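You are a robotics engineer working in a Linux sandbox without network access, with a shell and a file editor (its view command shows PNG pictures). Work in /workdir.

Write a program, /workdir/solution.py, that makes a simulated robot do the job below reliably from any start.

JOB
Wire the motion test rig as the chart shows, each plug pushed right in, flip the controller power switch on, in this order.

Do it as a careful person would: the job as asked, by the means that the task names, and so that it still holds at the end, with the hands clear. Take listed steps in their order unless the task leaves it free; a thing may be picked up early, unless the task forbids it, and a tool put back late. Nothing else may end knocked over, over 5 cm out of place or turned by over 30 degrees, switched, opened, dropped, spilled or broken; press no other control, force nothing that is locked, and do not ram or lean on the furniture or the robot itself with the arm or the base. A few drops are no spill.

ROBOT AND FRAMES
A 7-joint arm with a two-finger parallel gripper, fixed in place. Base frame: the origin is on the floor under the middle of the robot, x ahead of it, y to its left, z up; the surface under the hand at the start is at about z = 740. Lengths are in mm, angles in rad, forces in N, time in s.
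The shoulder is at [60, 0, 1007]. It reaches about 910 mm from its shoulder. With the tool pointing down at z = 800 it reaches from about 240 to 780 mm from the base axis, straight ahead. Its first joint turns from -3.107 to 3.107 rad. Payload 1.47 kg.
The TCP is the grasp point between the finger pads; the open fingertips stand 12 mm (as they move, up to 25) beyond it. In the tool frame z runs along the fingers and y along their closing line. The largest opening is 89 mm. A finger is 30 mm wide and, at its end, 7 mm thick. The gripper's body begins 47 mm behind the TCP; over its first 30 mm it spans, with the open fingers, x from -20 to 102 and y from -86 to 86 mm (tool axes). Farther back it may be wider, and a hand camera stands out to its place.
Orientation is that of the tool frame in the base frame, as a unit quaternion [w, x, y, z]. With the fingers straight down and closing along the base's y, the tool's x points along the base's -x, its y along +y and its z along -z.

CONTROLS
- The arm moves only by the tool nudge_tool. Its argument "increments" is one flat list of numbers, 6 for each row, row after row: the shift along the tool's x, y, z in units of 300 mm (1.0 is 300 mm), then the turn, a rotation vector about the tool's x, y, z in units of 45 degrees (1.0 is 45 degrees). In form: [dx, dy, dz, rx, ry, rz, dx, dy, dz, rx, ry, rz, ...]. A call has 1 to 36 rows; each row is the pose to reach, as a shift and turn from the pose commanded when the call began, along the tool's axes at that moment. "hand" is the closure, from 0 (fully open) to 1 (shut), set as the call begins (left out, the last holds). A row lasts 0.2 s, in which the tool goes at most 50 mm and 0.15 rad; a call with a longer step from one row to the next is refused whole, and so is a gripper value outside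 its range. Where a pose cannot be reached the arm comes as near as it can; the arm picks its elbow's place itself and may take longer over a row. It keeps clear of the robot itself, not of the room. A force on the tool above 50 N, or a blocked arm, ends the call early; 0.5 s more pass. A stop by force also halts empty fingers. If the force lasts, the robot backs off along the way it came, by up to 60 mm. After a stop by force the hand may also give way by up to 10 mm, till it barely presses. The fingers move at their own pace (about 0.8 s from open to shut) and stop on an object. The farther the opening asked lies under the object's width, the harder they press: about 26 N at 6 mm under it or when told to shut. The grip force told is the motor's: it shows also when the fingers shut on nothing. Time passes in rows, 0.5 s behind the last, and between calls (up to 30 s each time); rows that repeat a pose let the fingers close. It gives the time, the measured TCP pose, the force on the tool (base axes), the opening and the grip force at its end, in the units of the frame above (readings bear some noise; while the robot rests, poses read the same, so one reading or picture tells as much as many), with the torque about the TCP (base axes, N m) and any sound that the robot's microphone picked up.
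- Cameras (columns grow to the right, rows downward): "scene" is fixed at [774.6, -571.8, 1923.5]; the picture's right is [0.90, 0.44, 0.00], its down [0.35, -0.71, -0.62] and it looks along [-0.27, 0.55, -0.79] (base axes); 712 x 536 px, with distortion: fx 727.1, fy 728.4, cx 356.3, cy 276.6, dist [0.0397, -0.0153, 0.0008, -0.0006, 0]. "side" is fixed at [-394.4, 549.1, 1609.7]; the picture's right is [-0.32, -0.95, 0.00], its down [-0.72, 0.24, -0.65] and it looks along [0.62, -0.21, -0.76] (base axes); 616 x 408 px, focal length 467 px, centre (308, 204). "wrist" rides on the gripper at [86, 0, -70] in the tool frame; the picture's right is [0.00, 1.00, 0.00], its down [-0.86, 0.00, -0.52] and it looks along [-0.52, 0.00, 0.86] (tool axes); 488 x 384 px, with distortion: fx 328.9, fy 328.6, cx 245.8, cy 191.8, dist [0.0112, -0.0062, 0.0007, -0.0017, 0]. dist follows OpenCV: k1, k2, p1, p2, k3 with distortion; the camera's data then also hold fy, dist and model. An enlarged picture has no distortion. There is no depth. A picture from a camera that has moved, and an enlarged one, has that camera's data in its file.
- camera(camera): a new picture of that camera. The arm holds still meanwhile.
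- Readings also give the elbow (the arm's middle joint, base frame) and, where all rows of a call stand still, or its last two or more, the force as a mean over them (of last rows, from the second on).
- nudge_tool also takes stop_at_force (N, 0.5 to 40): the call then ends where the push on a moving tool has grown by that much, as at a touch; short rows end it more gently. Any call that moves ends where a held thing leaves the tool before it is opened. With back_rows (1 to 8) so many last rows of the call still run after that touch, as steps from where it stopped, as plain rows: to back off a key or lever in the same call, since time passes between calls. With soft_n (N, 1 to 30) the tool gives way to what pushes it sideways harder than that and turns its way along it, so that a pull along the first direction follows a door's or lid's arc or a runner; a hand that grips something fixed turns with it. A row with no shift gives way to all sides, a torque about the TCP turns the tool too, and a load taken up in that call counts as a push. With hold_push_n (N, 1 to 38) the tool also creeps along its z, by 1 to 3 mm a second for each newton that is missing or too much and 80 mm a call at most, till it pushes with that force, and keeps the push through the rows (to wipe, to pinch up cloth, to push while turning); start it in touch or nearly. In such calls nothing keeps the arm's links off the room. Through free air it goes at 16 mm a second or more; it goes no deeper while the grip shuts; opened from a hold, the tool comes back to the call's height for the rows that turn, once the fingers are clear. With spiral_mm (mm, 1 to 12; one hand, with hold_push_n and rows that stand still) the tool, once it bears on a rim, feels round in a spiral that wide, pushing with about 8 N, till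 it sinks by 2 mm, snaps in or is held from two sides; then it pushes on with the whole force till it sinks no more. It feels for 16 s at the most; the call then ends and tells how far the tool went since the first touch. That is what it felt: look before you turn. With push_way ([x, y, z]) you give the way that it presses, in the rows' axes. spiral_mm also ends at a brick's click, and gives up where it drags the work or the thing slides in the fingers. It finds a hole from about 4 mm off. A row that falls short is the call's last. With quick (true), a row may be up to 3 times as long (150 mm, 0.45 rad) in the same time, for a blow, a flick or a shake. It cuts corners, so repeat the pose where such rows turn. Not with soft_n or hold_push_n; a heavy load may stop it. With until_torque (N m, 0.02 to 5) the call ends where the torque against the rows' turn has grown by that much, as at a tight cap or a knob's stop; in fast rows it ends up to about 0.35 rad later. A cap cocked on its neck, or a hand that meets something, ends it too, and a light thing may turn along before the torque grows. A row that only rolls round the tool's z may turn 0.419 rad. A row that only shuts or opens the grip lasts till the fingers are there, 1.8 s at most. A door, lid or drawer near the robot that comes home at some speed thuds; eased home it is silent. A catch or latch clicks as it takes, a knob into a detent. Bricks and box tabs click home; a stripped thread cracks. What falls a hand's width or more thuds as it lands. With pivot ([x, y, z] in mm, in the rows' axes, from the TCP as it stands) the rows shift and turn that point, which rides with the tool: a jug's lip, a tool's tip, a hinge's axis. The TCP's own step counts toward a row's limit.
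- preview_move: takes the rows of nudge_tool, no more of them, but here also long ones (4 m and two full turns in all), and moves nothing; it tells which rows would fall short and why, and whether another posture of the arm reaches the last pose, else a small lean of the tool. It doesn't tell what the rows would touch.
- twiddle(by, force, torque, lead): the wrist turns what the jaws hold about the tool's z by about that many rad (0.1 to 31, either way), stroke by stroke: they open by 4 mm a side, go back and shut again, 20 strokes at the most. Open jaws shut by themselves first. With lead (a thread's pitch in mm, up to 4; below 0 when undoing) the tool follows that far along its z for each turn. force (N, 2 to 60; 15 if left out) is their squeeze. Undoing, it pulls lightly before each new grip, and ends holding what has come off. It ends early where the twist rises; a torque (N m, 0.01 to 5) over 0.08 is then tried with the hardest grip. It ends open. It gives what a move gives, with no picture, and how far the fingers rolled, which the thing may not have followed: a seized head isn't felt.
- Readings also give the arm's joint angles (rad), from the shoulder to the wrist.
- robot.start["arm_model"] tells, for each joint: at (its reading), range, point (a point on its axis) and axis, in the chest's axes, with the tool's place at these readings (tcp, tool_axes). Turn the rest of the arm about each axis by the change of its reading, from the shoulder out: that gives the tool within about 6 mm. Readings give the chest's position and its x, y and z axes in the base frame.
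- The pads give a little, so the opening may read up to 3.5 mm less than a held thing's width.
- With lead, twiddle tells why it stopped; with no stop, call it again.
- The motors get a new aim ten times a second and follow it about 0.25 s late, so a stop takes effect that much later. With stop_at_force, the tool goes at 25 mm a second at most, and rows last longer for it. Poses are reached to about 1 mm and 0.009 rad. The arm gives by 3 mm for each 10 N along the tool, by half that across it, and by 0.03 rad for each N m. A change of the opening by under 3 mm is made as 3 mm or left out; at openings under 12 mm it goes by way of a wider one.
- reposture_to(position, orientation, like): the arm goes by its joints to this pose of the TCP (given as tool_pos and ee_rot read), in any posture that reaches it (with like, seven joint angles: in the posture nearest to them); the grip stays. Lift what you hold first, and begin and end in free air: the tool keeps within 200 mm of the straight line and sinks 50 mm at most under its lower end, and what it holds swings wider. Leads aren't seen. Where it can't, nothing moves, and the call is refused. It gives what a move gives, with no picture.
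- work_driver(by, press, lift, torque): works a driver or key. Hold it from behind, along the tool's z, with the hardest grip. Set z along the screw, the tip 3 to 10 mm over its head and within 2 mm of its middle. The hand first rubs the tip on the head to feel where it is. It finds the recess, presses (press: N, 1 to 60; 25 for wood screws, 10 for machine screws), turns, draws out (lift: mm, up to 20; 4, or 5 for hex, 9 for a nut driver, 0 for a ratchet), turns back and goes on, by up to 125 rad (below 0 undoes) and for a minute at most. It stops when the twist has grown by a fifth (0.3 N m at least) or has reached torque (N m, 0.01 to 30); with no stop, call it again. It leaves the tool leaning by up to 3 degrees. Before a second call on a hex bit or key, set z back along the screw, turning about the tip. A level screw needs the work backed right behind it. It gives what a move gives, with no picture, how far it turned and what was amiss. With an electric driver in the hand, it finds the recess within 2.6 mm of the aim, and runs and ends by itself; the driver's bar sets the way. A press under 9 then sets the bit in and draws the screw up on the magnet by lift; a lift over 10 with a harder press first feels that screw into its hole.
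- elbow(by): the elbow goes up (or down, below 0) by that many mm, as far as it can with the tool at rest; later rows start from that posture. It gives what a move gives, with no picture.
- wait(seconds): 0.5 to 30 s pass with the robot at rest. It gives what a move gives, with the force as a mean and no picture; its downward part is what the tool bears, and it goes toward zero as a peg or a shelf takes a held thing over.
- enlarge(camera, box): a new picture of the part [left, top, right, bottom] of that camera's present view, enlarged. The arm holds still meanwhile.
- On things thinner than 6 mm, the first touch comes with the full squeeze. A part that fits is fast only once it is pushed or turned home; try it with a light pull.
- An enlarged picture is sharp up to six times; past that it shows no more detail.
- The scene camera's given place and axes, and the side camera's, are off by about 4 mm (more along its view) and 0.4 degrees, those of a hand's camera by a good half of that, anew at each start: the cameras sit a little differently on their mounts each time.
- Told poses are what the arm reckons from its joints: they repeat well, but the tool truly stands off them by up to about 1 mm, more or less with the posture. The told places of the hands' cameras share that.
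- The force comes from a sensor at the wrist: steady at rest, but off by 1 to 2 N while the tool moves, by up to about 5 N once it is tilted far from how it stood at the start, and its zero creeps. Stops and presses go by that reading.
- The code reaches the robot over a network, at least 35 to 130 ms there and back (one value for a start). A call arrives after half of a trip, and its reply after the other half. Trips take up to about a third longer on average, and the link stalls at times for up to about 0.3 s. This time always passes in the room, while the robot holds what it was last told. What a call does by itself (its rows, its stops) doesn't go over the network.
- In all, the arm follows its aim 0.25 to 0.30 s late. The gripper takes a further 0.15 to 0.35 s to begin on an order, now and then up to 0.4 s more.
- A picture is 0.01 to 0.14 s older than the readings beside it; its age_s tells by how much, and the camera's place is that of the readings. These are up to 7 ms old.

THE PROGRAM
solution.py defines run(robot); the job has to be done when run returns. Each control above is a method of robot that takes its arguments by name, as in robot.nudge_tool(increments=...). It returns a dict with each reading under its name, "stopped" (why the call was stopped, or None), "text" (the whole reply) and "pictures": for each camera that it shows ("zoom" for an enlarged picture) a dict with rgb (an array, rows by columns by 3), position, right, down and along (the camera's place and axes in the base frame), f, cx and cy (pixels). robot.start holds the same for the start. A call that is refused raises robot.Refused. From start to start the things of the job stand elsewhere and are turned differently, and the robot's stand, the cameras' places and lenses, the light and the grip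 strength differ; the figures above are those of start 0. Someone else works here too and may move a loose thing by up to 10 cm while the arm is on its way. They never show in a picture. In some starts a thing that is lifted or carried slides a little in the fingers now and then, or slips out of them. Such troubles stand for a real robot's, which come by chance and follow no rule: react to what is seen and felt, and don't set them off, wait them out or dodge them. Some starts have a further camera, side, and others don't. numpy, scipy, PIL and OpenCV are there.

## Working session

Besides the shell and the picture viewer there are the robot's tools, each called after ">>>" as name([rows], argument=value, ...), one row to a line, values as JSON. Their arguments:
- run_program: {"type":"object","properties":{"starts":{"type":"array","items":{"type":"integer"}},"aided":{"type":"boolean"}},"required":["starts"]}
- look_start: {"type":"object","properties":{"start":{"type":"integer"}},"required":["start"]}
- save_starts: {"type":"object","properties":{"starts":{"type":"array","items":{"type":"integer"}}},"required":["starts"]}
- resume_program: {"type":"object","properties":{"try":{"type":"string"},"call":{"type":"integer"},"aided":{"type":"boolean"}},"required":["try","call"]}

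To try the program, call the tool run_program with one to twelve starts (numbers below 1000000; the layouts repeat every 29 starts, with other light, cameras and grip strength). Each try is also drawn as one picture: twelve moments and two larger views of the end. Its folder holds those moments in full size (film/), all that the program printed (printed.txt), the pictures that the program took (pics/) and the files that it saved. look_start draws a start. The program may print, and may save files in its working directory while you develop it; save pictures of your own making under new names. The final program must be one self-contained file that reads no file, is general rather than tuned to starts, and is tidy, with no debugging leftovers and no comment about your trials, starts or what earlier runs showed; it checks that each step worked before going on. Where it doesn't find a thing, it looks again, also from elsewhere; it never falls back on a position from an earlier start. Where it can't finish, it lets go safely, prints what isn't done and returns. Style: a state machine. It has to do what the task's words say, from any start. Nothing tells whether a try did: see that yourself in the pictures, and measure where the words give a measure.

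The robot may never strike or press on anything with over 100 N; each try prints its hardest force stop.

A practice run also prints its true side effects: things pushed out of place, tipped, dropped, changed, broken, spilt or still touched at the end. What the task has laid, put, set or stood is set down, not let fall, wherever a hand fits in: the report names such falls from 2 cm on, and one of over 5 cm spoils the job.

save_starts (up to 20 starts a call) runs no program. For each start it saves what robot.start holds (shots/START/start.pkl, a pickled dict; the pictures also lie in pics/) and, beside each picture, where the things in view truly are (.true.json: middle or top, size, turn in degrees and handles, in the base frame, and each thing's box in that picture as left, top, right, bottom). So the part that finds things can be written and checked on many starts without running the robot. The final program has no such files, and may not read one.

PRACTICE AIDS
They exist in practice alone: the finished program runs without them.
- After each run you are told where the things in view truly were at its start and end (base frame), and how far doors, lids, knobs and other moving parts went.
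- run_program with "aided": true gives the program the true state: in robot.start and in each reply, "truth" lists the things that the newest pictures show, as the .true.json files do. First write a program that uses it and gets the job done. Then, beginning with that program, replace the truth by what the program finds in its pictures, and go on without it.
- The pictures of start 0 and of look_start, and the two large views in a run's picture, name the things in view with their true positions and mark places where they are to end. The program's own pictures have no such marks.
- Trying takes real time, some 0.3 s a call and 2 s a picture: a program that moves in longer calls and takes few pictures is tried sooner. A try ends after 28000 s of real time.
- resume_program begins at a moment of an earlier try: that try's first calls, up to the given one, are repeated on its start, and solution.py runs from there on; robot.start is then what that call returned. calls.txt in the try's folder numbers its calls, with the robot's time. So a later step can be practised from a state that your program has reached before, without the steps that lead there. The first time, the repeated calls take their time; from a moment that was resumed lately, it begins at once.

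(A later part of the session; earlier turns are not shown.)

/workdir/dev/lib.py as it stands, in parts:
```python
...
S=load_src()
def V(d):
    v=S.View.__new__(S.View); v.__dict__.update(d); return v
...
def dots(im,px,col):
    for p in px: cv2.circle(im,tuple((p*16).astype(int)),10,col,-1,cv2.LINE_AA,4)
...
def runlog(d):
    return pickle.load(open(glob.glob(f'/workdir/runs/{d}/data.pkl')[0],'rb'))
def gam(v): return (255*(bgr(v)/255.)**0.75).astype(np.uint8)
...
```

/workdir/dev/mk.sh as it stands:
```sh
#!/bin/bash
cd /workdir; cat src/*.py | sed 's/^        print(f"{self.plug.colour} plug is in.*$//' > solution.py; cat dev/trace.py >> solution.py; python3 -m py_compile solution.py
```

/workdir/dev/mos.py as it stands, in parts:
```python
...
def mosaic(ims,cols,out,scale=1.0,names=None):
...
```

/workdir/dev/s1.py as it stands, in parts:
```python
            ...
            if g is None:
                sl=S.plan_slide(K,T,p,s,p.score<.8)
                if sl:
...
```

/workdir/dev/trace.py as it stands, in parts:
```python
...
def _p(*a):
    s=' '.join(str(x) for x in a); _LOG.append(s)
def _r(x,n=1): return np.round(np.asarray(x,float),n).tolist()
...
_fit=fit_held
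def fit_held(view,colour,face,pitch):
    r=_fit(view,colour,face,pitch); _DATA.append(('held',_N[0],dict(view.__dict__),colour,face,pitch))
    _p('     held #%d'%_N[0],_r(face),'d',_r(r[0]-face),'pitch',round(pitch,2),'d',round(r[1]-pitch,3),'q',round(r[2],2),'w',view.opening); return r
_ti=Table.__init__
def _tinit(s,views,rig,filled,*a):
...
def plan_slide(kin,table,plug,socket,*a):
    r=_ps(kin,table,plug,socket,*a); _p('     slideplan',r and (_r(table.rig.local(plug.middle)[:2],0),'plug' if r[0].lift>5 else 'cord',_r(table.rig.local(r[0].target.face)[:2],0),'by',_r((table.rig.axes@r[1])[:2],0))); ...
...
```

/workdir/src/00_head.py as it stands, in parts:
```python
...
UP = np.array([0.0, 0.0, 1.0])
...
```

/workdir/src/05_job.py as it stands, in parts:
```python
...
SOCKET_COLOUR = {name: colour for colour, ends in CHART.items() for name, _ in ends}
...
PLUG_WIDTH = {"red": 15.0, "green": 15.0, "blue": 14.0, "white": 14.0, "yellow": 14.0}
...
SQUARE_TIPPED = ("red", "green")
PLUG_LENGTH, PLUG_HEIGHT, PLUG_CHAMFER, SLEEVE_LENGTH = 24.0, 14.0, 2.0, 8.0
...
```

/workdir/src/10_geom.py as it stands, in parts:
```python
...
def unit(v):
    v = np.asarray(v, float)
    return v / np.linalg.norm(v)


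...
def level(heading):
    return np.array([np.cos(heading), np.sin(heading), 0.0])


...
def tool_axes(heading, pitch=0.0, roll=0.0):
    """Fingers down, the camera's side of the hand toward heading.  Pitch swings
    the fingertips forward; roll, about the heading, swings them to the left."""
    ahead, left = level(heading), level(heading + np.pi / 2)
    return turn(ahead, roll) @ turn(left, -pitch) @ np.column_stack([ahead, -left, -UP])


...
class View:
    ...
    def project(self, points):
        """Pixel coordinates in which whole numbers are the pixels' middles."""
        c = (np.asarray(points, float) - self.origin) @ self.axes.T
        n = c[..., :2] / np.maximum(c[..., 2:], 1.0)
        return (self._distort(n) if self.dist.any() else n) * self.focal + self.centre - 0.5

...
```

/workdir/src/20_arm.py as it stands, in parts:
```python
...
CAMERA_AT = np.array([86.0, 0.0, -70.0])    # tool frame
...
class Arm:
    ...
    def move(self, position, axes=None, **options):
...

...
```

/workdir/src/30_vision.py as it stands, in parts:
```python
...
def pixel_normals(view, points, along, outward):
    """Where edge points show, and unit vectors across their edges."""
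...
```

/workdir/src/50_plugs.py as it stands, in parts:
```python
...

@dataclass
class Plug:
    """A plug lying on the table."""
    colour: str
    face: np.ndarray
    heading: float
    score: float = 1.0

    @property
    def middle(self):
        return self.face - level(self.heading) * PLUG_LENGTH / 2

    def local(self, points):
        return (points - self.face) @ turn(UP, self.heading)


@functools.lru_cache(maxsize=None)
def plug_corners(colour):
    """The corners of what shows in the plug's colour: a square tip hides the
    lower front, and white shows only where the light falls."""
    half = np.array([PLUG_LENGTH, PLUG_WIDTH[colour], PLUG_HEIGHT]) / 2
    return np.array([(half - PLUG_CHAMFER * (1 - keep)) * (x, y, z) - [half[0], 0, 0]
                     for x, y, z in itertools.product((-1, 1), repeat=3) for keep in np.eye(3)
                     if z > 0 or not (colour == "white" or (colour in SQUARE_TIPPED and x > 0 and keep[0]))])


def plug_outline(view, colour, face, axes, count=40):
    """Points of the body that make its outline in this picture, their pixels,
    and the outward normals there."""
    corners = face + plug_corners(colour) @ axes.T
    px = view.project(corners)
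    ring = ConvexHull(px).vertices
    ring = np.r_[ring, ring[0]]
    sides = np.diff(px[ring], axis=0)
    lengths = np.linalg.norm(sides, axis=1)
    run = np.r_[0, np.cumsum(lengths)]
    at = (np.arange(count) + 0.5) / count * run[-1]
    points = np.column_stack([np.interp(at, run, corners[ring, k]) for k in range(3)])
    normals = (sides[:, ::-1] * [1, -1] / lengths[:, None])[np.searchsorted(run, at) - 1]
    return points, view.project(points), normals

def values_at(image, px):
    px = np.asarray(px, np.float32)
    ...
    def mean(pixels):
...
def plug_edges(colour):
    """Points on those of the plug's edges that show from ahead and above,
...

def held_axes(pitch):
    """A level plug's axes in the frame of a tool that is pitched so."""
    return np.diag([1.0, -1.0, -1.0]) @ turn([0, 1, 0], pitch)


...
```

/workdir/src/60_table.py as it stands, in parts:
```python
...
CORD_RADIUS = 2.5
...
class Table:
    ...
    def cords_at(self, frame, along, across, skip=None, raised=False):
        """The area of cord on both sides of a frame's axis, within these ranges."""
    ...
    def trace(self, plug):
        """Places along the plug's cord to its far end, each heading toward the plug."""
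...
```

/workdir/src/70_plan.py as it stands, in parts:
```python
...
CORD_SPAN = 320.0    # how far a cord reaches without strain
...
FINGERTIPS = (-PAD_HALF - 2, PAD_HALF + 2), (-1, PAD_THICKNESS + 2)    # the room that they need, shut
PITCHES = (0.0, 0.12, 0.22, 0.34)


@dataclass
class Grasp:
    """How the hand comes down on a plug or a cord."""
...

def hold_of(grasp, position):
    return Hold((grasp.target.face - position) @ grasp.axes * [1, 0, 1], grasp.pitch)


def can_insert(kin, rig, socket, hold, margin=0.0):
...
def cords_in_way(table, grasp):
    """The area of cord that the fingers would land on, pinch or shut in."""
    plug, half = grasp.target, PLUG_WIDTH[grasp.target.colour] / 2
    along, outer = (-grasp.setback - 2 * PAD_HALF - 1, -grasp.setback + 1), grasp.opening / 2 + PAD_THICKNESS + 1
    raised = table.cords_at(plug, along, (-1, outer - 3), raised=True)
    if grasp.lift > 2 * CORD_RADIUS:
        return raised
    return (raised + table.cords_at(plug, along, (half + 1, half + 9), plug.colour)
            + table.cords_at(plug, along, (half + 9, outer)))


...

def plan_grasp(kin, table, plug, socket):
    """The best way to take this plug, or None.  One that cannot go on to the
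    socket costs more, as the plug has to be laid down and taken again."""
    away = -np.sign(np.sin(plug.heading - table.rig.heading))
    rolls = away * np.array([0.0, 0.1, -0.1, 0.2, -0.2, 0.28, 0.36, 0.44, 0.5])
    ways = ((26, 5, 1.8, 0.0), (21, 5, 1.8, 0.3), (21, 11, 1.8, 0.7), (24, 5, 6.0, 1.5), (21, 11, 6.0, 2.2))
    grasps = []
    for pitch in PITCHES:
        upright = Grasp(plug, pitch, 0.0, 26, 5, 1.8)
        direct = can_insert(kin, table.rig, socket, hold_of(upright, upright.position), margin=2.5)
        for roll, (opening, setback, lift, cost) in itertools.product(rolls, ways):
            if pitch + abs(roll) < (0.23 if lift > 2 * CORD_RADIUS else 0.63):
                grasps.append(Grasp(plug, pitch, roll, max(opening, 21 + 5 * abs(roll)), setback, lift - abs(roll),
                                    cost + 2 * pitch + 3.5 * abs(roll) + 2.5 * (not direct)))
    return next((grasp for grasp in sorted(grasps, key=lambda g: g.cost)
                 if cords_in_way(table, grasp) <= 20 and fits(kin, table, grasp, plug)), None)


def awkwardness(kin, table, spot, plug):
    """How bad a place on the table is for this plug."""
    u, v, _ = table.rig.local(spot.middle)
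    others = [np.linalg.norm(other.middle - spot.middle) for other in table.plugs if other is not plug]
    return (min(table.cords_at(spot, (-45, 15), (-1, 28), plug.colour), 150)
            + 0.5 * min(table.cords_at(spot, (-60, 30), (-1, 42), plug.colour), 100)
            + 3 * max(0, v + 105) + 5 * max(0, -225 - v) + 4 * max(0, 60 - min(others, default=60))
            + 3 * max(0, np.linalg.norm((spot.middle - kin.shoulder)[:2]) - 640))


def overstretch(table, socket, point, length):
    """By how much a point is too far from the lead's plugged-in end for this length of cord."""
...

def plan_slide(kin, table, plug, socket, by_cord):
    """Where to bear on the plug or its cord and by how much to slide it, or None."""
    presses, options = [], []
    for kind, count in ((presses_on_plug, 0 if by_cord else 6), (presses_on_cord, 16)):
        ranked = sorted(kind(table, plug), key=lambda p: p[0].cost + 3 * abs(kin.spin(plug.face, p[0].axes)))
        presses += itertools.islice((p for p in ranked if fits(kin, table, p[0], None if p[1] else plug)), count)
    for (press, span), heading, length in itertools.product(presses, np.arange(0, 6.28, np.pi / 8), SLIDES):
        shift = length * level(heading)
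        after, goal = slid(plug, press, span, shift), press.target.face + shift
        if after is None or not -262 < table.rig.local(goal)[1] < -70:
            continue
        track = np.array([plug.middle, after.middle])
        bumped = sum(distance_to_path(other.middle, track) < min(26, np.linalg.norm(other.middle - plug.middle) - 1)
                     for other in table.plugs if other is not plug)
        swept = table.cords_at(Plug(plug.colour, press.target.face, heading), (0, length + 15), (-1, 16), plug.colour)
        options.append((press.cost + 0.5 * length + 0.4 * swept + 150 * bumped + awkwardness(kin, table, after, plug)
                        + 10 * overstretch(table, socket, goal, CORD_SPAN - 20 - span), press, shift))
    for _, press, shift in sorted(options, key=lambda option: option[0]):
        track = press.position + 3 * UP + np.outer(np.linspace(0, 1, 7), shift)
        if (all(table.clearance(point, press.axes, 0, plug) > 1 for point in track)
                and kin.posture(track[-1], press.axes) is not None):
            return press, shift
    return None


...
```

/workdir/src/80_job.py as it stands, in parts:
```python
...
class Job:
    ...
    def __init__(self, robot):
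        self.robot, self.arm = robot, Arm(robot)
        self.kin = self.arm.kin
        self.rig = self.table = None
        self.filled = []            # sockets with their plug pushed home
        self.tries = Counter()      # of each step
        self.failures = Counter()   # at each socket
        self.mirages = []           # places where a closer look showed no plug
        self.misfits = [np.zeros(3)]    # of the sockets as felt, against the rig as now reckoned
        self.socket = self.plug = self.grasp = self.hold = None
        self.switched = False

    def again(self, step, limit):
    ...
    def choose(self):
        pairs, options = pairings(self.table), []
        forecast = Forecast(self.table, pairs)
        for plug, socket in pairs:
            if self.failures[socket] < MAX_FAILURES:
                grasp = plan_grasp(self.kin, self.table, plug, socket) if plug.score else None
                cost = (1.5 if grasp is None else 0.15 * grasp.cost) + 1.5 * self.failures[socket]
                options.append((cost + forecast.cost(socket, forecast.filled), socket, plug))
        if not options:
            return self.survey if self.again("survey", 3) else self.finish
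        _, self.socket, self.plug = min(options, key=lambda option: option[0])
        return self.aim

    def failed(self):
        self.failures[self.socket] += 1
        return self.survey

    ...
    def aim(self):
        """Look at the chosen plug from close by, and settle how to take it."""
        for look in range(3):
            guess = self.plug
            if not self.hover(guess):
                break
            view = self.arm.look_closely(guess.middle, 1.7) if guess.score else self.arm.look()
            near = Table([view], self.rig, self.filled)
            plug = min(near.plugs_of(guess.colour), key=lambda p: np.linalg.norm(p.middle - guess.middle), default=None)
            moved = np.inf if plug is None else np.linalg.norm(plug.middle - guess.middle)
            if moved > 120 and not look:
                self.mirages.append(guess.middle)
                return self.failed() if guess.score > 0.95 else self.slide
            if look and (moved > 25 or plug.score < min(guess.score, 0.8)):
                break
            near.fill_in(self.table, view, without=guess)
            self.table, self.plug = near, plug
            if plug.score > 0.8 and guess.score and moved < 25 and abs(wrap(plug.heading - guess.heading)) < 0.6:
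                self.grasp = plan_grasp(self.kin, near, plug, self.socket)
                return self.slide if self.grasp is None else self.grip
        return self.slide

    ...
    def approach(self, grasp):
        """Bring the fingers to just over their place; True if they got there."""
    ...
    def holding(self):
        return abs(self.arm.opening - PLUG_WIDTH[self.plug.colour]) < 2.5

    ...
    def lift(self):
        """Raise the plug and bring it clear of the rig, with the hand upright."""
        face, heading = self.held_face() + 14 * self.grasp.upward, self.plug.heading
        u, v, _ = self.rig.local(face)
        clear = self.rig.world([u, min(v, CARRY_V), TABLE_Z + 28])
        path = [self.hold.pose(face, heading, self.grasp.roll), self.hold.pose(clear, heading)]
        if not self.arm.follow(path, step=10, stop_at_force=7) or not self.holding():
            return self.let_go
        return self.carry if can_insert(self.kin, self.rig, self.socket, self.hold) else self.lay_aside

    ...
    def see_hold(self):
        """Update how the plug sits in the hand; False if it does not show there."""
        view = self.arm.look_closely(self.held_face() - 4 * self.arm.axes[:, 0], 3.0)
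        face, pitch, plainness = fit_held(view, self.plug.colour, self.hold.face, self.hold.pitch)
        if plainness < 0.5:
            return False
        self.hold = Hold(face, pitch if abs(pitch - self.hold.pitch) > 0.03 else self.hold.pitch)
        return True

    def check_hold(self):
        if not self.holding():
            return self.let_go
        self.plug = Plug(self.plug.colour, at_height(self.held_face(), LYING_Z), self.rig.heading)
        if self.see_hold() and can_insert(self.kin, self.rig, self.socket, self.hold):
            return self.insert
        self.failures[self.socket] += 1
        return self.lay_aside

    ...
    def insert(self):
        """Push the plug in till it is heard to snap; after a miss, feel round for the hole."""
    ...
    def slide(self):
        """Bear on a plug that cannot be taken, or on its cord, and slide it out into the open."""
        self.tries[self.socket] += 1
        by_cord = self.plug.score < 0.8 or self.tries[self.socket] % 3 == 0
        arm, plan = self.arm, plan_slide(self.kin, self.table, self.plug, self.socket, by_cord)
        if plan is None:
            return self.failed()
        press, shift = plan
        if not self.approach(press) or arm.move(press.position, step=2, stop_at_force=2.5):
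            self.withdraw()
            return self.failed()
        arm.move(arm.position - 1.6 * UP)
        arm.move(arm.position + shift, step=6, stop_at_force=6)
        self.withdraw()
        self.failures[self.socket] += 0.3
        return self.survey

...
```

View /workdir/view/a.png

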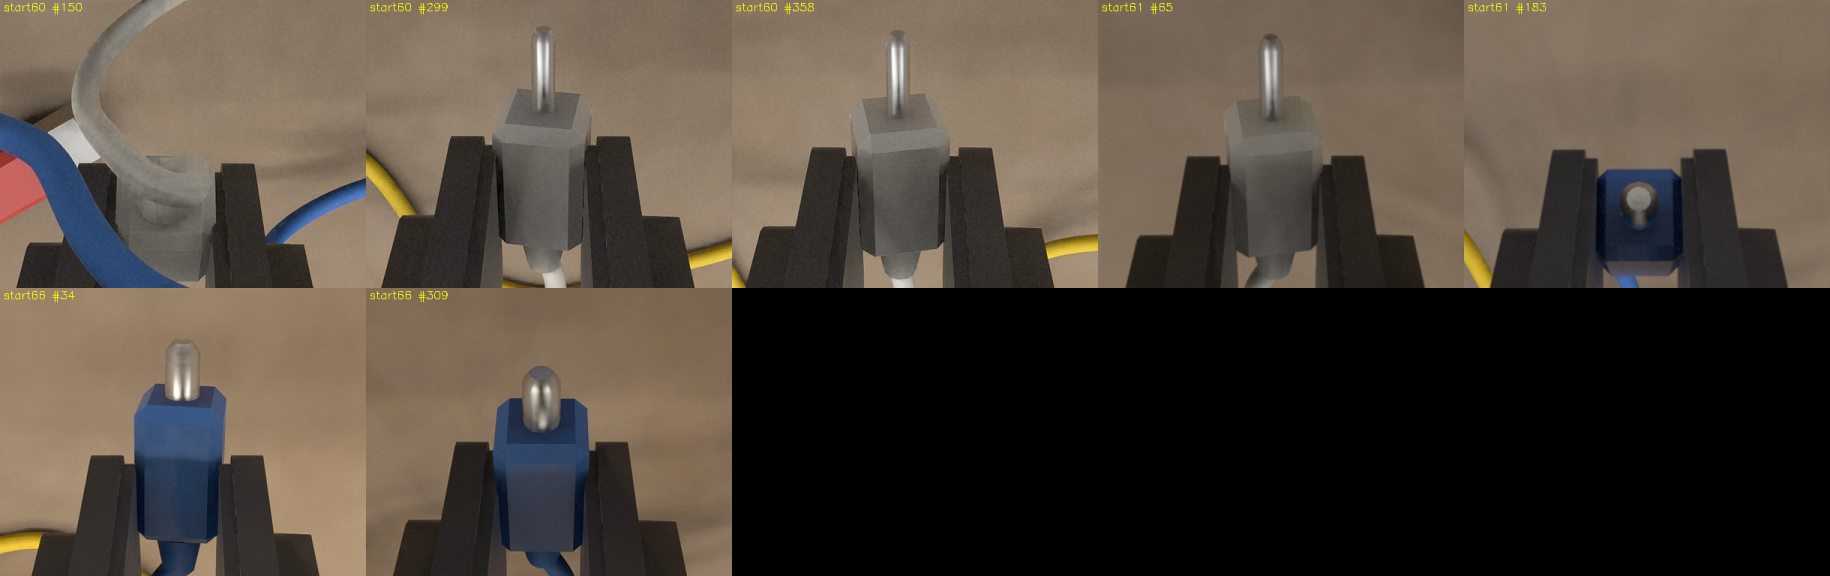

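```bash
cd /workdir; cp -r src old/src5; python3 - <<'E'
import sys; sys.path.insert(0,'dev'); from ed import *
p='src/50_plugs.py'
cut(p,'def held_axes',None,'''@dataclass
class Hold:
    """How a plug sits in the hand: its face in the tool frame, and the tool's
    pitch and roll that make it level."""
    face: np.ndarray
    pitch: float
    roll: float = 0.0

    def pose(self, face, heading):
        axes = tool_axes(heading, self.pitch, self.roll)
        return face - axes @ self.face, axes


def fit_held(view, colour, guess):
    """How the plug sits in the hand, searched around the guess, and how plainly
    its edges show there (0 to 1).  A plug that is gripped askew holds the jaws apart."""
    position, axes = view.tool
    points, along = plug_edges(colour)
    pivot = np.array([-PLUG_LENGTH / 2, 0, 0])
    middle = guess.face + pivot @ tool_axes(0, guess.pitch)
    ray = unit((middle - CAMERA_AT) * [1, 0, 1])
    ways = np.array([np.cross(ray, [0, 1, 0]), ray, [0, 1, 0]])
    shade = np.log(view.rgb.astype(np.float32) + 12)
    skew = (view.opening - PLUG_WIDTH[colour]) / 8

    def slopes(blur):
        smooth = cv2.GaussianBlur(shade, (0, 0), blur)
        return np.dstack([np.gradient(smooth, axis=1), np.gradient(smooth, axis=0)]) * blur

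    def merit(field_, shifts, pitch, roll):
        """The edges' contrast; the plug seldom moves along the line of sight without moving across it too."""
        rot = axes @ tool_axes(0, pitch, roll).T
        world = position + axes @ middle + (points - pivot) @ rot.T
        _, normals = pixel_normals(view, world, along @ rot.T, along @ rot.T)
        g = values_at(field_, view.project(world + (shifts @ ways @ axes.T)[:, None]))
        across = np.linalg.norm(g[..., :3] * normals[:, :1] + g[..., 3:] * normals[:, 1:], axis=-1)
        moved = 1.5 + np.abs(shifts[:, 0]) + 8 * abs(pitch - guess.pitch)
        return (across / (across + 0.05)).mean(1) - 0.012 * (shifts[:, 1] / moved) ** 2 - 0.003 * moved

    coarse, fine = slopes(2.5), slopes(1.3)
    shifts = np.array(list(itertools.product(np.arange(-9, 9, 0.33), (-6, -3, 0, 3, 6), np.arange(-2.4, 2.5, 0.4))))
    tilts = list(itertools.product(guess.pitch + np.arange(-0.6, 0.61, 0.04), (-skew, skew) if skew > 0.04 else (0.0,)))
    grid = np.array([merit(coarse, shifts, *tilt) for tilt in tilts])
    fits = []
    for k in np.argsort(-grid.max(1))[:6]:
        start = np.r_[shifts[grid[k].argmax()], tilts[k]]
        simplex = np.vstack([start, start + np.diag([0.2, 1.0, 0.2, 0.02, 0.02])])
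        fits.append(minimize(lambda x: -merit(fine, x[None, :3], *x[3:])[0], start, method="Nelder-Mead",
                             options={"initial_simplex": simplex, "xatol": 0.005, "fatol": 1e-4}))
    best = min(fits, key=lambda fit: fit.fun)
    return Hold(middle + best.x[:3] @ ways - pivot @ tool_axes(0, *best.x[3:]), *best.x[3:]), -best.fun

''')
p='src/70_plan.py'
cut(p,'@dataclass\nclass Hold','def hold_of','')
cut(p,'def plan_grasp','def awkwardness','''def plan_grasp(kin, table, plug, socket, boldness=0):
    """The best way to take this plug, or None; the bolder, the more cord may be in the way.
    A grasp that cannot go on to the socket costs more, as the plug has to be laid down again."""
    away = -np.sign(np.sin(plug.heading - table.rig.heading))
    rolls = away * np.array([0.0, 0.1, -0.1, 0.2, -0.2, 0.28, 0.36, 0.44, 0.5])
    grasps = []
    for pitch, (opening, setback, lift, cost) in itertools.product(PITCHES, WAYS_TO_GRASP):
        upright = Grasp(plug, pitch, 0.0, opening, setback, lift)
        direct = can_insert(kin, table.rig, socket, hold_of(upright, upright.position), margin=2.5)
        cords = cords_in_way(table, upright)
        if cords <= 20 + 50 * boldness:
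            cost += 2 * pitch + 2.5 * (not direct) + max(cords - 20, 0) / 25
            grasps += [Grasp(plug, pitch, roll, max(opening, 21 + 5 * abs(roll)), setback, lift - abs(roll),
                             cost + 4 * abs(roll))
                       for roll in rolls if pitch + abs(roll) < (0.23 if lift > 2 * CORD_RADIUS else 0.63)]
    return next((grasp for grasp in sorted(grasps, key=lambda g: g.cost) if fits(kin, table, grasp, plug)), None)


''')
sub(p,'PITCHES = (0.0, 0.12, 0.22, 0.34)\n','''PITCHES = (0.0, 0.12, 0.22, 0.34)
WAYS_TO_GRASP = (    # opening, setback, lift, cost
    (26, 5, 1.8, 0.0), (21, 5, 1.8, 0.3), (21, 11, 1.8, 0.9), (21, -7, 1.8, 0.6),
    (24, 5, 6.0, 1.5), (21, 11, 6.0, 2.4), (21, -7, 6.0, 1.8))
''')
sub(p,'''    raised = table.cords_at(plug, along, (-1, outer - 3), raised=True)
''','''    raised = (table.cords_at(plug, along, (-1, half + 2), raised=True)
              + table.cords_at(plug, along, (half + 2, outer - 3), raised=True) / 3)
''')
sub(p,'''def plan_slide(kin, table, plug, socket, by_cord):
    """Where to bear on the plug or its cord and by how much to slide it, or None."""
    presses, options = [], []
    for kind, count in ((presses_on_plug, 0 if by_cord else 6), (presses_on_cord, 16)):
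''','''def plan_slide(kin, table, plug, socket, earlier):
    """Where to bear on the plug or its cord and by how much to slide it, in
    another way than the earlier ones; or None."""
    presses, options = [], []
    for kind, count in ((presses_on_plug, 6 if plug.score > 0.8 else 0), (presses_on_cord, 24)):
''')
sub(p,'''        swept = table.cords_at(Plug(plug.colour, press.target.face, heading), (0, length + 15), (-1, 16), plug.colour)
        options.append((press.cost + 0.5 * length + 0.4 * swept + 150 * bumped + awkwardness(kin, table, after, plug)
                        + 10 * overstretch(table, socket, goal, CORD_SPAN - 20 - span), press, shift))
''','''        swept = table.cords_at(Plug(plug.colour, press.target.face, heading), (0, length + 15), (-1, 16), plug.colour)
        repeated = sum(np.linalg.norm(old.position - press.position) < 20 and unit(way) @ unit(shift) > 0.6
                       for old, way in earlier)
        options.append((press.cost + 0.5 * length + 0.4 * swept + 150 * (bumped + repeated)
                        + awkwardness(kin, table, after, plug)
                        + 10 * overstretch(table, socket, goal, CORD_SPAN - 40 - span), press, shift))
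''')
p='src/80_job.py'
sub(p,'''        self.misfits''','''        self.slides = {socket: [] for socket in SOCKET_COLOUR}    # those made for each socket's plug
        self.misfits''')
sub(p,'''                grasp = plan_grasp(self.kin, self.table, plug, socket) if plug.score else None
''','''                grasp = self.way_to_take(plug, socket)
''')
sub(p,'''    def failed(self):''','''    def way_to_take(self, plug, socket):
        if plug.score < 0.8:
            return None
        return plan_grasp(self.kin, self.table, plug, socket, boldness=len(self.slides[socket]) % 4)

    def failed(self):''')
sub(p,'self.grasp = plan_grasp(self.kin, near, plug, self.socket)','self.grasp = self.way_to_take(plug, self.socket)')
sub(p,'''        return abs(self.arm.opening - PLUG_WIDTH[self.plug.colour]) < 2.5''','''        return -2.5 < self.arm.opening - PLUG_WIDTH[self.plug.colour] < 3.2''')
sub(p,'''        path = [self.hold.pose(face, heading, self.grasp.roll), self.hold.pose(clear, heading)]''','''        path = [(self.arm.position + 14 * self.grasp.upward, self.arm.axes), self.hold.pose(clear, heading)]''')
cut(p,'        face, pitch, plainness = fit_held','    def check_hold','''        hold, plainness = fit_held(view, self.plug.colour, self.hold)
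        if plainness < (0.45 if abs(hold.pitch - self.hold.pitch) < 0.1 else 0.55):
            return False
        self.hold = Hold(hold.face, hold.pitch if abs(hold.pitch - self.hold.pitch) > 0.03 else self.hold.pitch,
                         hold.roll if abs(hold.roll) > 0.04 and self.plug.colour in SQUARE_TIPPED else 0.0)
        return True

''')
cut(p,'        self.tries[self.socket] += 1','        if not self.approach(press)','''        arm, plan = self.arm, plan_slide(self.kin, self.table, self.plug, self.socket, self.slides[self.socket])
        if plan is None:
            return self.failed()
        self.slides[self.socket].append(plan)
        press, shift = plan
''')
sub(p,'arm.move(arm.position - 1.6 * UP)','arm.move(arm.position - 2.2 * UP)')
p='dev/trace.py'
cut(p,'def fit_held','_ti=Table','''def fit_held(view,colour,g):
    r=_fit(view,colour,g); _DATA.append(('held',_N[0],dict(view.__dict__),colour,g.face,g.pitch))
    _p('     held #%d'%_N[0],_r(g.face),'d',_r(r[0].face-g.face),'roll',round(r[0].roll,2),'pitch',round(g.pitch,2),'d',round(r[0].pitch-g.pitch,3),'q',round(r[1],2),'w',view.opening); return r
''')
sub('dev/s1.py','p.score<.8)','[])')
E
cat > dev/h1.py <<'E'
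import sys,time; sys.path.insert(0,'/workdir/dev')
from lib import *
ims=[]
for a in sys.argv[1:]:
    d,ns=a.split(':')
    for e in runlog(d):
        if e[0]=='held' and (ns=='' or str(e[1]) in ns.split(',')):
            v=V(e[2]); t=time.time(); h,q=S.fit_held(v,e[3],S.Hold(e[4],e[5])); print(d[4:],e[1],e[3],(h.face-e[4]).round(1),'dp %.2f roll %.2f q %.2f w %.1f %.1fs'%(h.pitch-e[5],h.roll,q,v.opening,time.time()-t))
            im=gam(v); P,R=v.tool; dots(im,v.project(P+(h.face+S.plug_edges(e[3])[0]@S.tool_axes(0,h.pitch,h.roll))@R.T),(0,255,255)); ims.append(im[:,90:400])
mosaic(ims,6,'/workdir/view/a.png',1.0)
E
awk 'length>120{print FILENAME": "FNR": "length}' src/*.py; python3 dev/h1.py 022_start60:32,135,299,358,237 022_start61:65,114,175 022_start66:34 019_start31:222 012_start41:293,294,295,292 012_start40:32,33,31
```

```text
start60 32 blue [0.5 0.5 0.2] dp -0.00 roll 0.14 q 0.77 w 14.9 2.5s
start60 135 white [ 1.9 -0.1  0.7] dp -0.01 roll 0.00 q 0.59 w 13.9 1.3s
start60 237 red [0.7 0.4 0.8] dp 0.14 roll 0.02 q 0.73 w 15.2 1.3s
start60 299 white [-0.   0.6  0.6] dp 0.00 roll 0.15 q 0.66 w 14.9 2.4s
start60 358 white [ 0.  -0.7  0.1] dp 0.00 roll -0.17 q 0.66 w 14.9 2.4s
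start61 65 white [ 1.9 -0.1  1. ] dp -0.00 roll -0.14 q 0.59 w 14.8 2.4s
start61 114 white [-1.4  0.3  0.3] dp 0.02 roll -0.01 q 0.56 w 14.0 1.3s
start61 175 blue [0.5 0.6 1.2] dp -0.00 roll 0.16 q 0.73 w 14.8 2.5s
start66 34 blue [3.3 0.2 1.2] dp -0.01 roll 0.12 q 0.68 w 14.4 2.5s
start31 222 blue [ 1.3 -1.   0.8] dp 0.00 roll -0.27 q 0.70 w 15.3 2.6s
start41 293 green [ 2.7 -1.7 -0.9] dp -0.03 roll -0.31 q 0.72 w 15.9 2.8s
start40 32 blue [2.5 0.5 0.4] dp 0.00 roll 0.13 q 0.74 w 14.8 2.4s
```

View /workdir/view/a.png

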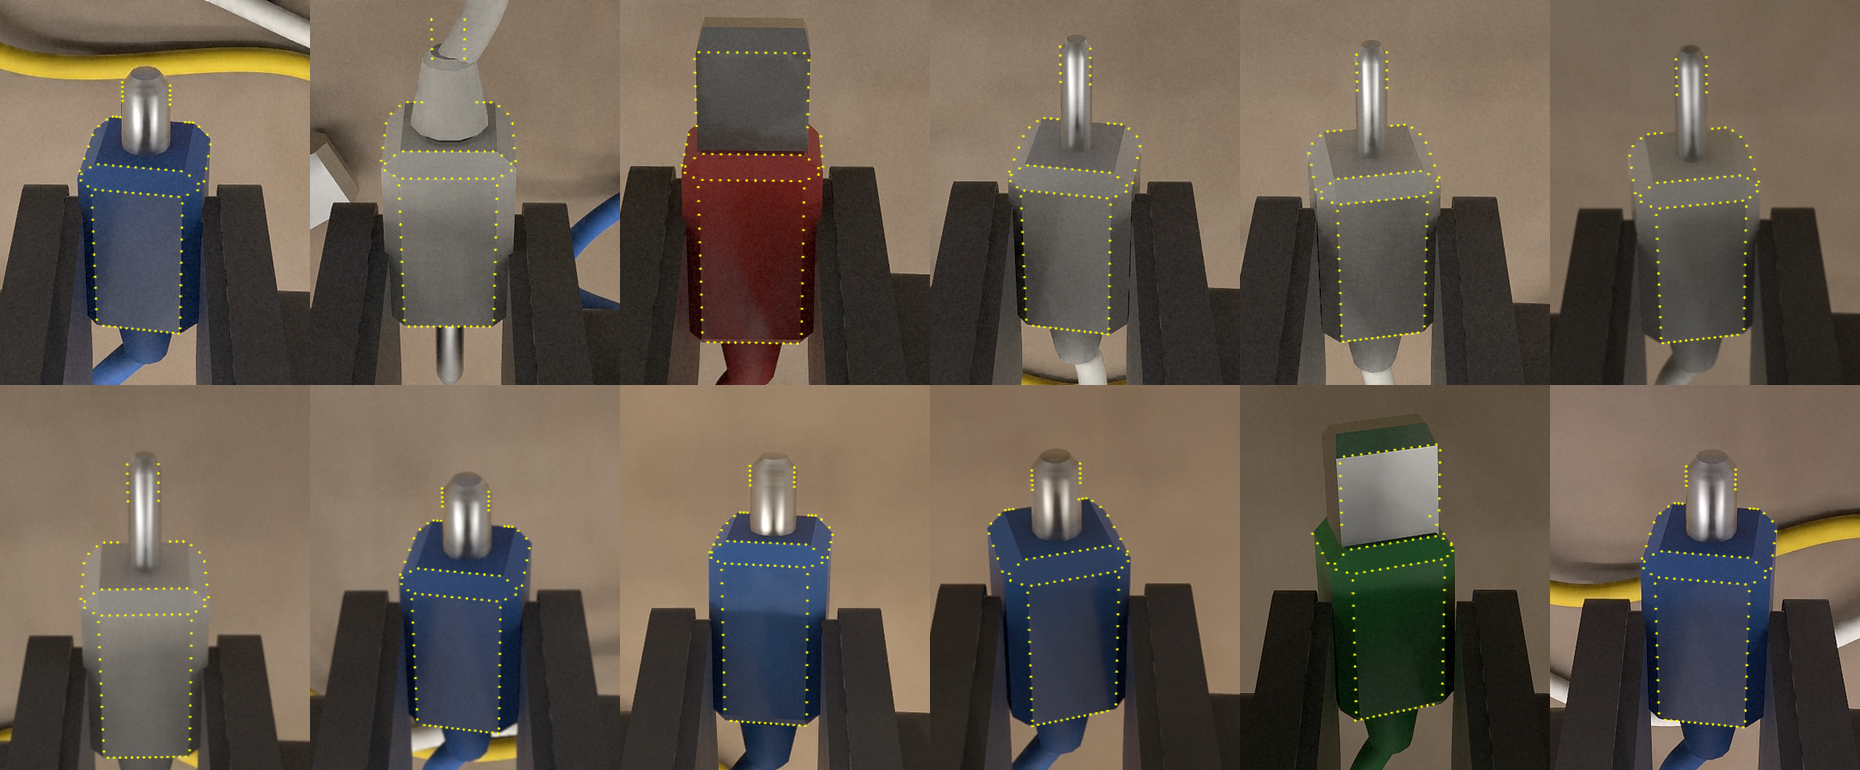

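```bash
cd /workdir; ls; wc -l src/*.py; cat src/00_head.py src/05_job.py src/10_geom.py src/20_arm.py
```

```text
__pycache__
dev
old
pics
runs
shots
solution.py
src
start0
view
   21 src/00_head.py
   24 src/05_job.py
  153 src/10_geom.py
  141 src/20_arm.py
   94 src/30_vision.py
  133 src/40_rig.py
  202 src/50_plugs.py
  179 src/60_table.py
  275 src/70_plan.py
  399 src/80_job.py
 1621 total
"""Wire the motion test rig as its chart shows, then switch the controller on.

Lengths are in mm, angles in rad, forces in N.  Rig coordinates are (u, v, z):
u runs to the left along the row of sockets, v into the rig, z is the height.
"""
import functools
import itertools
from collections import Counter
from dataclasses import dataclass, field

import cv2
import numpy as np
from scipy import ndimage
from scipy.optimize import least_squares, minimize
from scipy.sparse.csgraph import dijkstra
from scipy.spatial import ConvexHull, distance_matrix
from scipy.spatial.transform import Rotation

UP = np.array([0.0, 0.0, 1.0])
TABLE_Z = 740.0

# The chart: each lead joins a controller socket and a device.  The numbers say
# about where those sockets lie along the rig, measured from the power switch.
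CHART = {
    "red": (("controller X", 168), ("X motor", 342)),
    "green": (("controller Y", 124), ("Y motor", 254)),
    "blue": (("controller FAN", 80), ("fan", -88)),
    "white": (("controller STOP", 36), ("end stop", -163)),
    "yellow": (("controller PROBE", -8), ("bed probe", -233)),
}
SOCKET_COLOUR = {name: colour for colour, ends in CHART.items() for name, _ in ends}
HOUSINGS = {"red": 342, "green": 254, "blue": -88, "purple": -233}
SOCKET_Z = TABLE_Z + 38.0
PLATE_HALF = (12.0, 10.0)


# A plug's own frame: x toward the tip, origin in the middle of the body's front face.
PLUG_WIDTH = {"red": 15.0, "green": 15.0, "blue": 14.0, "white": 14.0, "yellow": 14.0}
TIPS = {    # length, half width, half height
    "red": (14.0, 5.8, 4.0), "green": (14.0, 5.8, 4.0), "blue": (10.0, 2.65, 2.65),
    "white": (15.0, 1.65, 1.65), "yellow": (15.0, 1.65, 1.65)}
SQUARE_TIPPED = ("red", "green")
PLUG_LENGTH, PLUG_HEIGHT, PLUG_CHAMFER, SLEEVE_LENGTH = 24.0, 14.0, 2.0, 8.0
LYING_Z = TABLE_Z + PLUG_HEIGHT / 2


# ---------------------------------------------------------------- geometry

def unit(v):
    v = np.asarray(v, float)
    return v / np.linalg.norm(v)


def wrap(angle):
    return (angle + np.pi) % (2 * np.pi) - np.pi


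def level(heading):
    return np.array([np.cos(heading), np.sin(heading), 0.0])


def turn(axis, angle):
    x, y, z = axis
    k = np.array([[0, -z, y], [z, 0, -x], [-y, x, 0]])
    return np.eye(3) + np.sin(angle) * k + (1 - np.cos(angle)) * k @ k


def rotvec(matrix):
    return Rotation.from_matrix(matrix).as_rotvec()


def at_height(point, z):
    return np.array([point[0], point[1], z], float)


def tool_axes(heading, pitch=0.0, roll=0.0):
    """Fingers down, the camera's side of the hand toward heading.  Pitch swings
    the fingertips forward; roll, about the heading, swings them to the left."""
    ahead, left = level(heading), level(heading + np.pi / 2)
    return turn(ahead, roll) @ turn(left, -pitch) @ np.column_stack([ahead, -left, -UP])


def heading_of(axes):
    return np.arctan2(axes[1, 0], axes[0, 0])


def pose_of(reply):
    w, x, y, z = reply["ee_rot"]
    return np.array(reply["tool_pos"], float), Rotation.from_quat([x, y, z, w]).as_matrix()


class View:
    """A picture with its camera's place, axes and lens."""

    def __init__(self, data):
        self.rgb = np.ascontiguousarray(data["rgb"], np.uint8)
        self.origin = np.array(data["position"], float)
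        self.axes = np.array([unit(data[k]) for k in ("right", "down", "along")])
        self.focal = np.array([data["f"], data.get("fy", data["f"])], float)
        self.centre = np.array([data["cx"], data["cy"]], float)
        self.dist = np.array(data.get("dist", np.zeros(5)), float)
        self.size = np.array(self.rgb.shape[1::-1])

    def _distort(self, n):
        k1, k2, p1, p2, k3 = self.dist[:5]
        x, y = n[..., 0], n[..., 1]
        r2 = np.minimum(x * x + y * y, 2.0)
        gain = 1 + r2 * (k1 + r2 * (k2 + r2 * k3))
        return np.stack([x * gain + 2 * p1 * x * y + p2 * (r2 + 2 * x * x),
                         y * gain + p1 * (r2 + 2 * y * y) + 2 * p2 * x * y], -1)

    def project(self, points):
        """Pixel coordinates in which whole numbers are the pixels' middles."""
        c = (np.asarray(points, float) - self.origin) @ self.axes.T
        n = c[..., :2] / np.maximum(c[..., 2:], 1.0)
        return (self._distort(n) if self.dist.any() else n) * self.focal + self.centre - 0.5

    def rays(self, pixels):
        seen = (np.asarray(pixels, float) + 0.5 - self.centre) / self.focal
        n = seen.copy()
        for _ in range(5):
            n += seen - self._distort(n)
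        return n @ self.axes[:2] + self.axes[2]

    def on_level(self, pixels, z):
        rays = self.rays(pixels)
        return self.origin + rays * (z - self.origin[2]) / np.minimum(rays[..., 2:], -1e-3)

    def shows(self, points, border=0):
        px = self.project(points)
        return ((px >= border) & (px <= self.size - 1 - border)).all(-1)

    def pixel_rays(self):
        return self.rays(np.stack(np.meshgrid(*map(np.arange, self.size)), -1))

    def sample(self, image, points):
        """The image's values at the projections of a 2-D array of points."""
        px = self.project(points).astype(np.float32)
        return cv2.remap(image, px[..., 0], px[..., 1], cv2.INTER_LINEAR, borderValue=0)


class Kinematics:
    """The arm's joints, from the model told at the start."""

    def __init__(self, start):
        model, chest = start["arm_model"], np.array(start["chest position"])
        axes = np.array(start["chest axes"], float)
        self.rest = np.array(model["at"])
        self.limits = np.array(model["range"])
        self.points = np.array(model["point"]) @ axes + chest
        self.axes = np.array([unit(a) for a in model["axis"]]) @ axes
        self.tcp = np.array(model["tcp"]) @ axes + chest
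        self.tool = (np.array(model["tool_axes"]) @ axes).T
        self.shoulder = self.points[1]

    def forward(self, joints):
        rot, shift, points, axes = np.eye(3), np.zeros(3), [], []
        for point, axis, angle in zip(self.points, self.axes, joints - self.rest):
            points.append(rot @ point + shift)
            axes.append(rot @ axis)
            step = turn(axis, angle)
            shift = shift + rot @ (point - step @ point)
            rot = rot @ step
        return rot @ self.tcp + shift, rot @ self.tool, np.array(points), np.array(axes)

    def solve(self, position, axes, guess, margin=0.08):
        """Joint angles near guess for this pose, or None."""
        low, high = self.limits[:, 0] + margin, self.limits[:, 1] - margin
        low[3] = 0.6    # keeps the elbow bent
        joints = np.clip(guess, low, high)
        for _ in range(40):
            tcp, tool, points, spins = self.forward(joints)
            error = np.r_[position - tcp, 300 * rotvec(axes @ tool.T)]
            if np.linalg.norm(error) < 0.3:
                return joints
            jacobian = np.vstack([np.cross(spins, tcp - points).T, 300 * spins.T])
            free = np.ones(7, bool)
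            for _ in range(3):
                j = jacobian * free
                step = j.T @ np.linalg.solve(j @ j.T + 25 * np.eye(6), error)
                stuck = ((joints <= low) & (step < 0)) | ((joints >= high) & (step > 0))
                if not stuck.any():
                    break
                free &= ~stuck
            joints = np.clip(joints + step * min(1, 0.3 / (np.abs(step).max() + 1e-9)), low, high)
        return None

    def azimuth(self, position):
        return np.arctan2(position[1] - self.shoulder[1], position[0] - self.shoulder[0])

    def spin(self, position, axes):
        """The last joint's angle for this pose with the elbow straight up."""
        return wrap(self.azimuth(position) - heading_of(axes))

    def posture(self, position, axes):
        """An elbow-up posture for this pose, or None."""
        guess = np.array([self.azimuth(position), 0.4, 0, 1.7, 0, 0.9, self.spin(position, axes)])
        return self.solve(position, axes, guess)

# --------------------------------------------------------------------- arm

FULL_OPENING = 89.0
CAMERA_AT = np.array([86.0, 0.0, -70.0])    # tool frame
MAX_ROWS = 36
TRAVEL_Z = TABLE_Z + 165.0    # the fingers pass over the whole rig


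class Arm:
    """Moves in base coordinates, and pictures from the hand's camera."""

    def __init__(self, robot):
        self.robot = robot
        self.kin = Kinematics(robot.start)
        self.reply = robot.start
        self.position, self.axes = pose_of(robot.start)    # as commanded
        self.snaps = 0    # how many have been heard
        self.mount = np.zeros(6)    # the camera's shift and turn on its mount, tool frame
        self.lens = View(robot.start["pictures"]["wrist"])

    @property
    def joints(self):
        return np.array(self.reply["joint angles"], float)

    @property
    def opening(self):
        return self.reply["gripper_width"]

    @property
    def force(self):
        return np.array(self.reply["ft_force"], float)

    def measured(self):
        return pose_of(self.reply)

    def resync(self):
        self.position, self.axes = self.measured()

    def send(self, poses, **options):
        """One call through these poses; True unless it was stopped."""
        rows = [np.r_[(p - self.position) @ self.axes / 300, rotvec(self.axes.T @ a) / (np.pi / 4)]
                for p, a in poses]
        self.reply = self.robot.nudge_tool(increments=np.ravel(rows).tolist(), **options)
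        self.snaps += "snap" in self.reply["text"].partition("heard")[2].split("\n")[0]
        if self.reply["stopped"]:
            self.resync()
            return False
        self.position, self.axes = poses[-1]
        return True

    def follow(self, path, step=48.0, swing=0.14, **options):
        """Straight lines through the poses of path; True unless stopped."""
        poses, (p0, a0) = [], (self.position, self.axes)
        for p1, a1 in path:
            spin = rotvec(a0.T @ a1)
            count = int(max(np.linalg.norm(p1 - p0) / step, np.linalg.norm(spin) / swing)) + 1
            poses += [(p0 + (p1 - p0) * k, a0 @ Rotation.from_rotvec(spin * k).as_matrix())
                      for k in np.arange(1, count + 1) / count]
            p0, a0 = p1, a1
        return all(self.send(poses[i:i + MAX_ROWS], **options) for i in range(0, len(poses), MAX_ROWS))

    def move(self, position, axes=None, **options):
        return self.follow([(np.array(position, float), self.axes if axes is None else axes)], **options)

    def arc(self, position, axes):
        """Poses on the straight line to this one, turning the way round that
        keeps the last joint within its range."""
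        kin, start = self.kin, self.position
        spin = self.joints[6] + wrap(kin.spin(start, self.axes) - self.joints[6])
        angle = wrap(kin.azimuth(position) - kin.azimuth(start)) + spin - kin.spin(position, axes)
        lean = rotvec(self.axes.T @ turn(UP, -angle) @ axes)
        return [(start + (position - start) * k,
                 turn(UP, angle * k) @ self.axes @ Rotation.from_rotvec(lean * k).as_matrix())
                for k in np.linspace(0, 1, int(abs(angle)) + 2)[1:]]

    def travel(self, position, axes):
        """Take the empty hand over the rig's top to this pose."""
        if self.position[2] < TRAVEL_Z - 1 and not self.move(at_height(self.position, TRAVEL_Z), step=25):
            return False
        above = at_height(position, max(position[2], TRAVEL_Z))
        return self.follow(self.arc(above, axes) + [(position, axes)]) and self.settle(3.0)

    def settle(self, within=0.6):
        """In free air, take out what the tool stands off the commanded pose."""
        goal = self.position, self.axes
        for attempt in range(4):
            position, axes = self.measured()
            off = np.linalg.norm(goal[0] - position), np.linalg.norm(rotvec(axes.T @ goal[1]))
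            if off[0] < within and off[1] < 0.02 * within:
                return True
            self.resync()
            if attempt == 3 or off[0] > 15 or off[1] > 0.12:
                break
            if not self.move(*goal):
                return False
        return off[0] < 2.0 and off[1] < 0.03

    def press(self, way, force, rows, **options):
        """Push along way with this force for so many rows."""
        way = (way @ self.axes).tolist()
        self.send([(self.position, self.axes)] * rows, hold_push_n=force, push_way=way, **options)
        self.resync()

    def set_opening(self, width):
        return self.send([(self.position, self.axes)], hand=float(np.clip(1 - width / FULL_OPENING, 0, 1)))

    def reposture(self, position, axes, joints):
        x, y, z, w = Rotation.from_matrix(axes).as_quat().tolist()
        try:
            self.reply = self.robot.reposture_to(position=position.tolist(), orientation=[w, x, y, z],
                                                 like=joints.tolist())
        except self.robot.Refused:
            return False
        self.resync()
        return not self.reply["stopped"]

    def remount(self, view):
        axes = view.tool[1]
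        view.origin = view.origin + axes @ self.mount[:3]
        view.axes = view.axes @ Rotation.from_rotvec(axes @ self.mount[3:]).as_matrix().T
        return view

    def _view(self, picture):
        view = View(picture)
        view.tool, view.opening = self.measured(), self.opening
        return self.remount(view)

    def look(self):
        return self._view(self.robot.camera(camera="wrist")["pictures"]["wrist"])

    def look_closely(self, point, zoom):
        """An enlarged picture around a point."""
        position, axes = self.measured()
        start_position, start_axes = pose_of(self.robot.start)
        middle = self.lens.project(start_position + start_axes @ ((point - position) @ axes))
        half = self.lens.size / (2 * zoom)
        middle = np.clip(middle, half, self.lens.size - half)
        box = [int(round(v)) for v in np.r_[middle - half, middle + half]]
        return self._view(self.robot.enlarge(camera="wrist", box=box)["pictures"]["zoom"])
```

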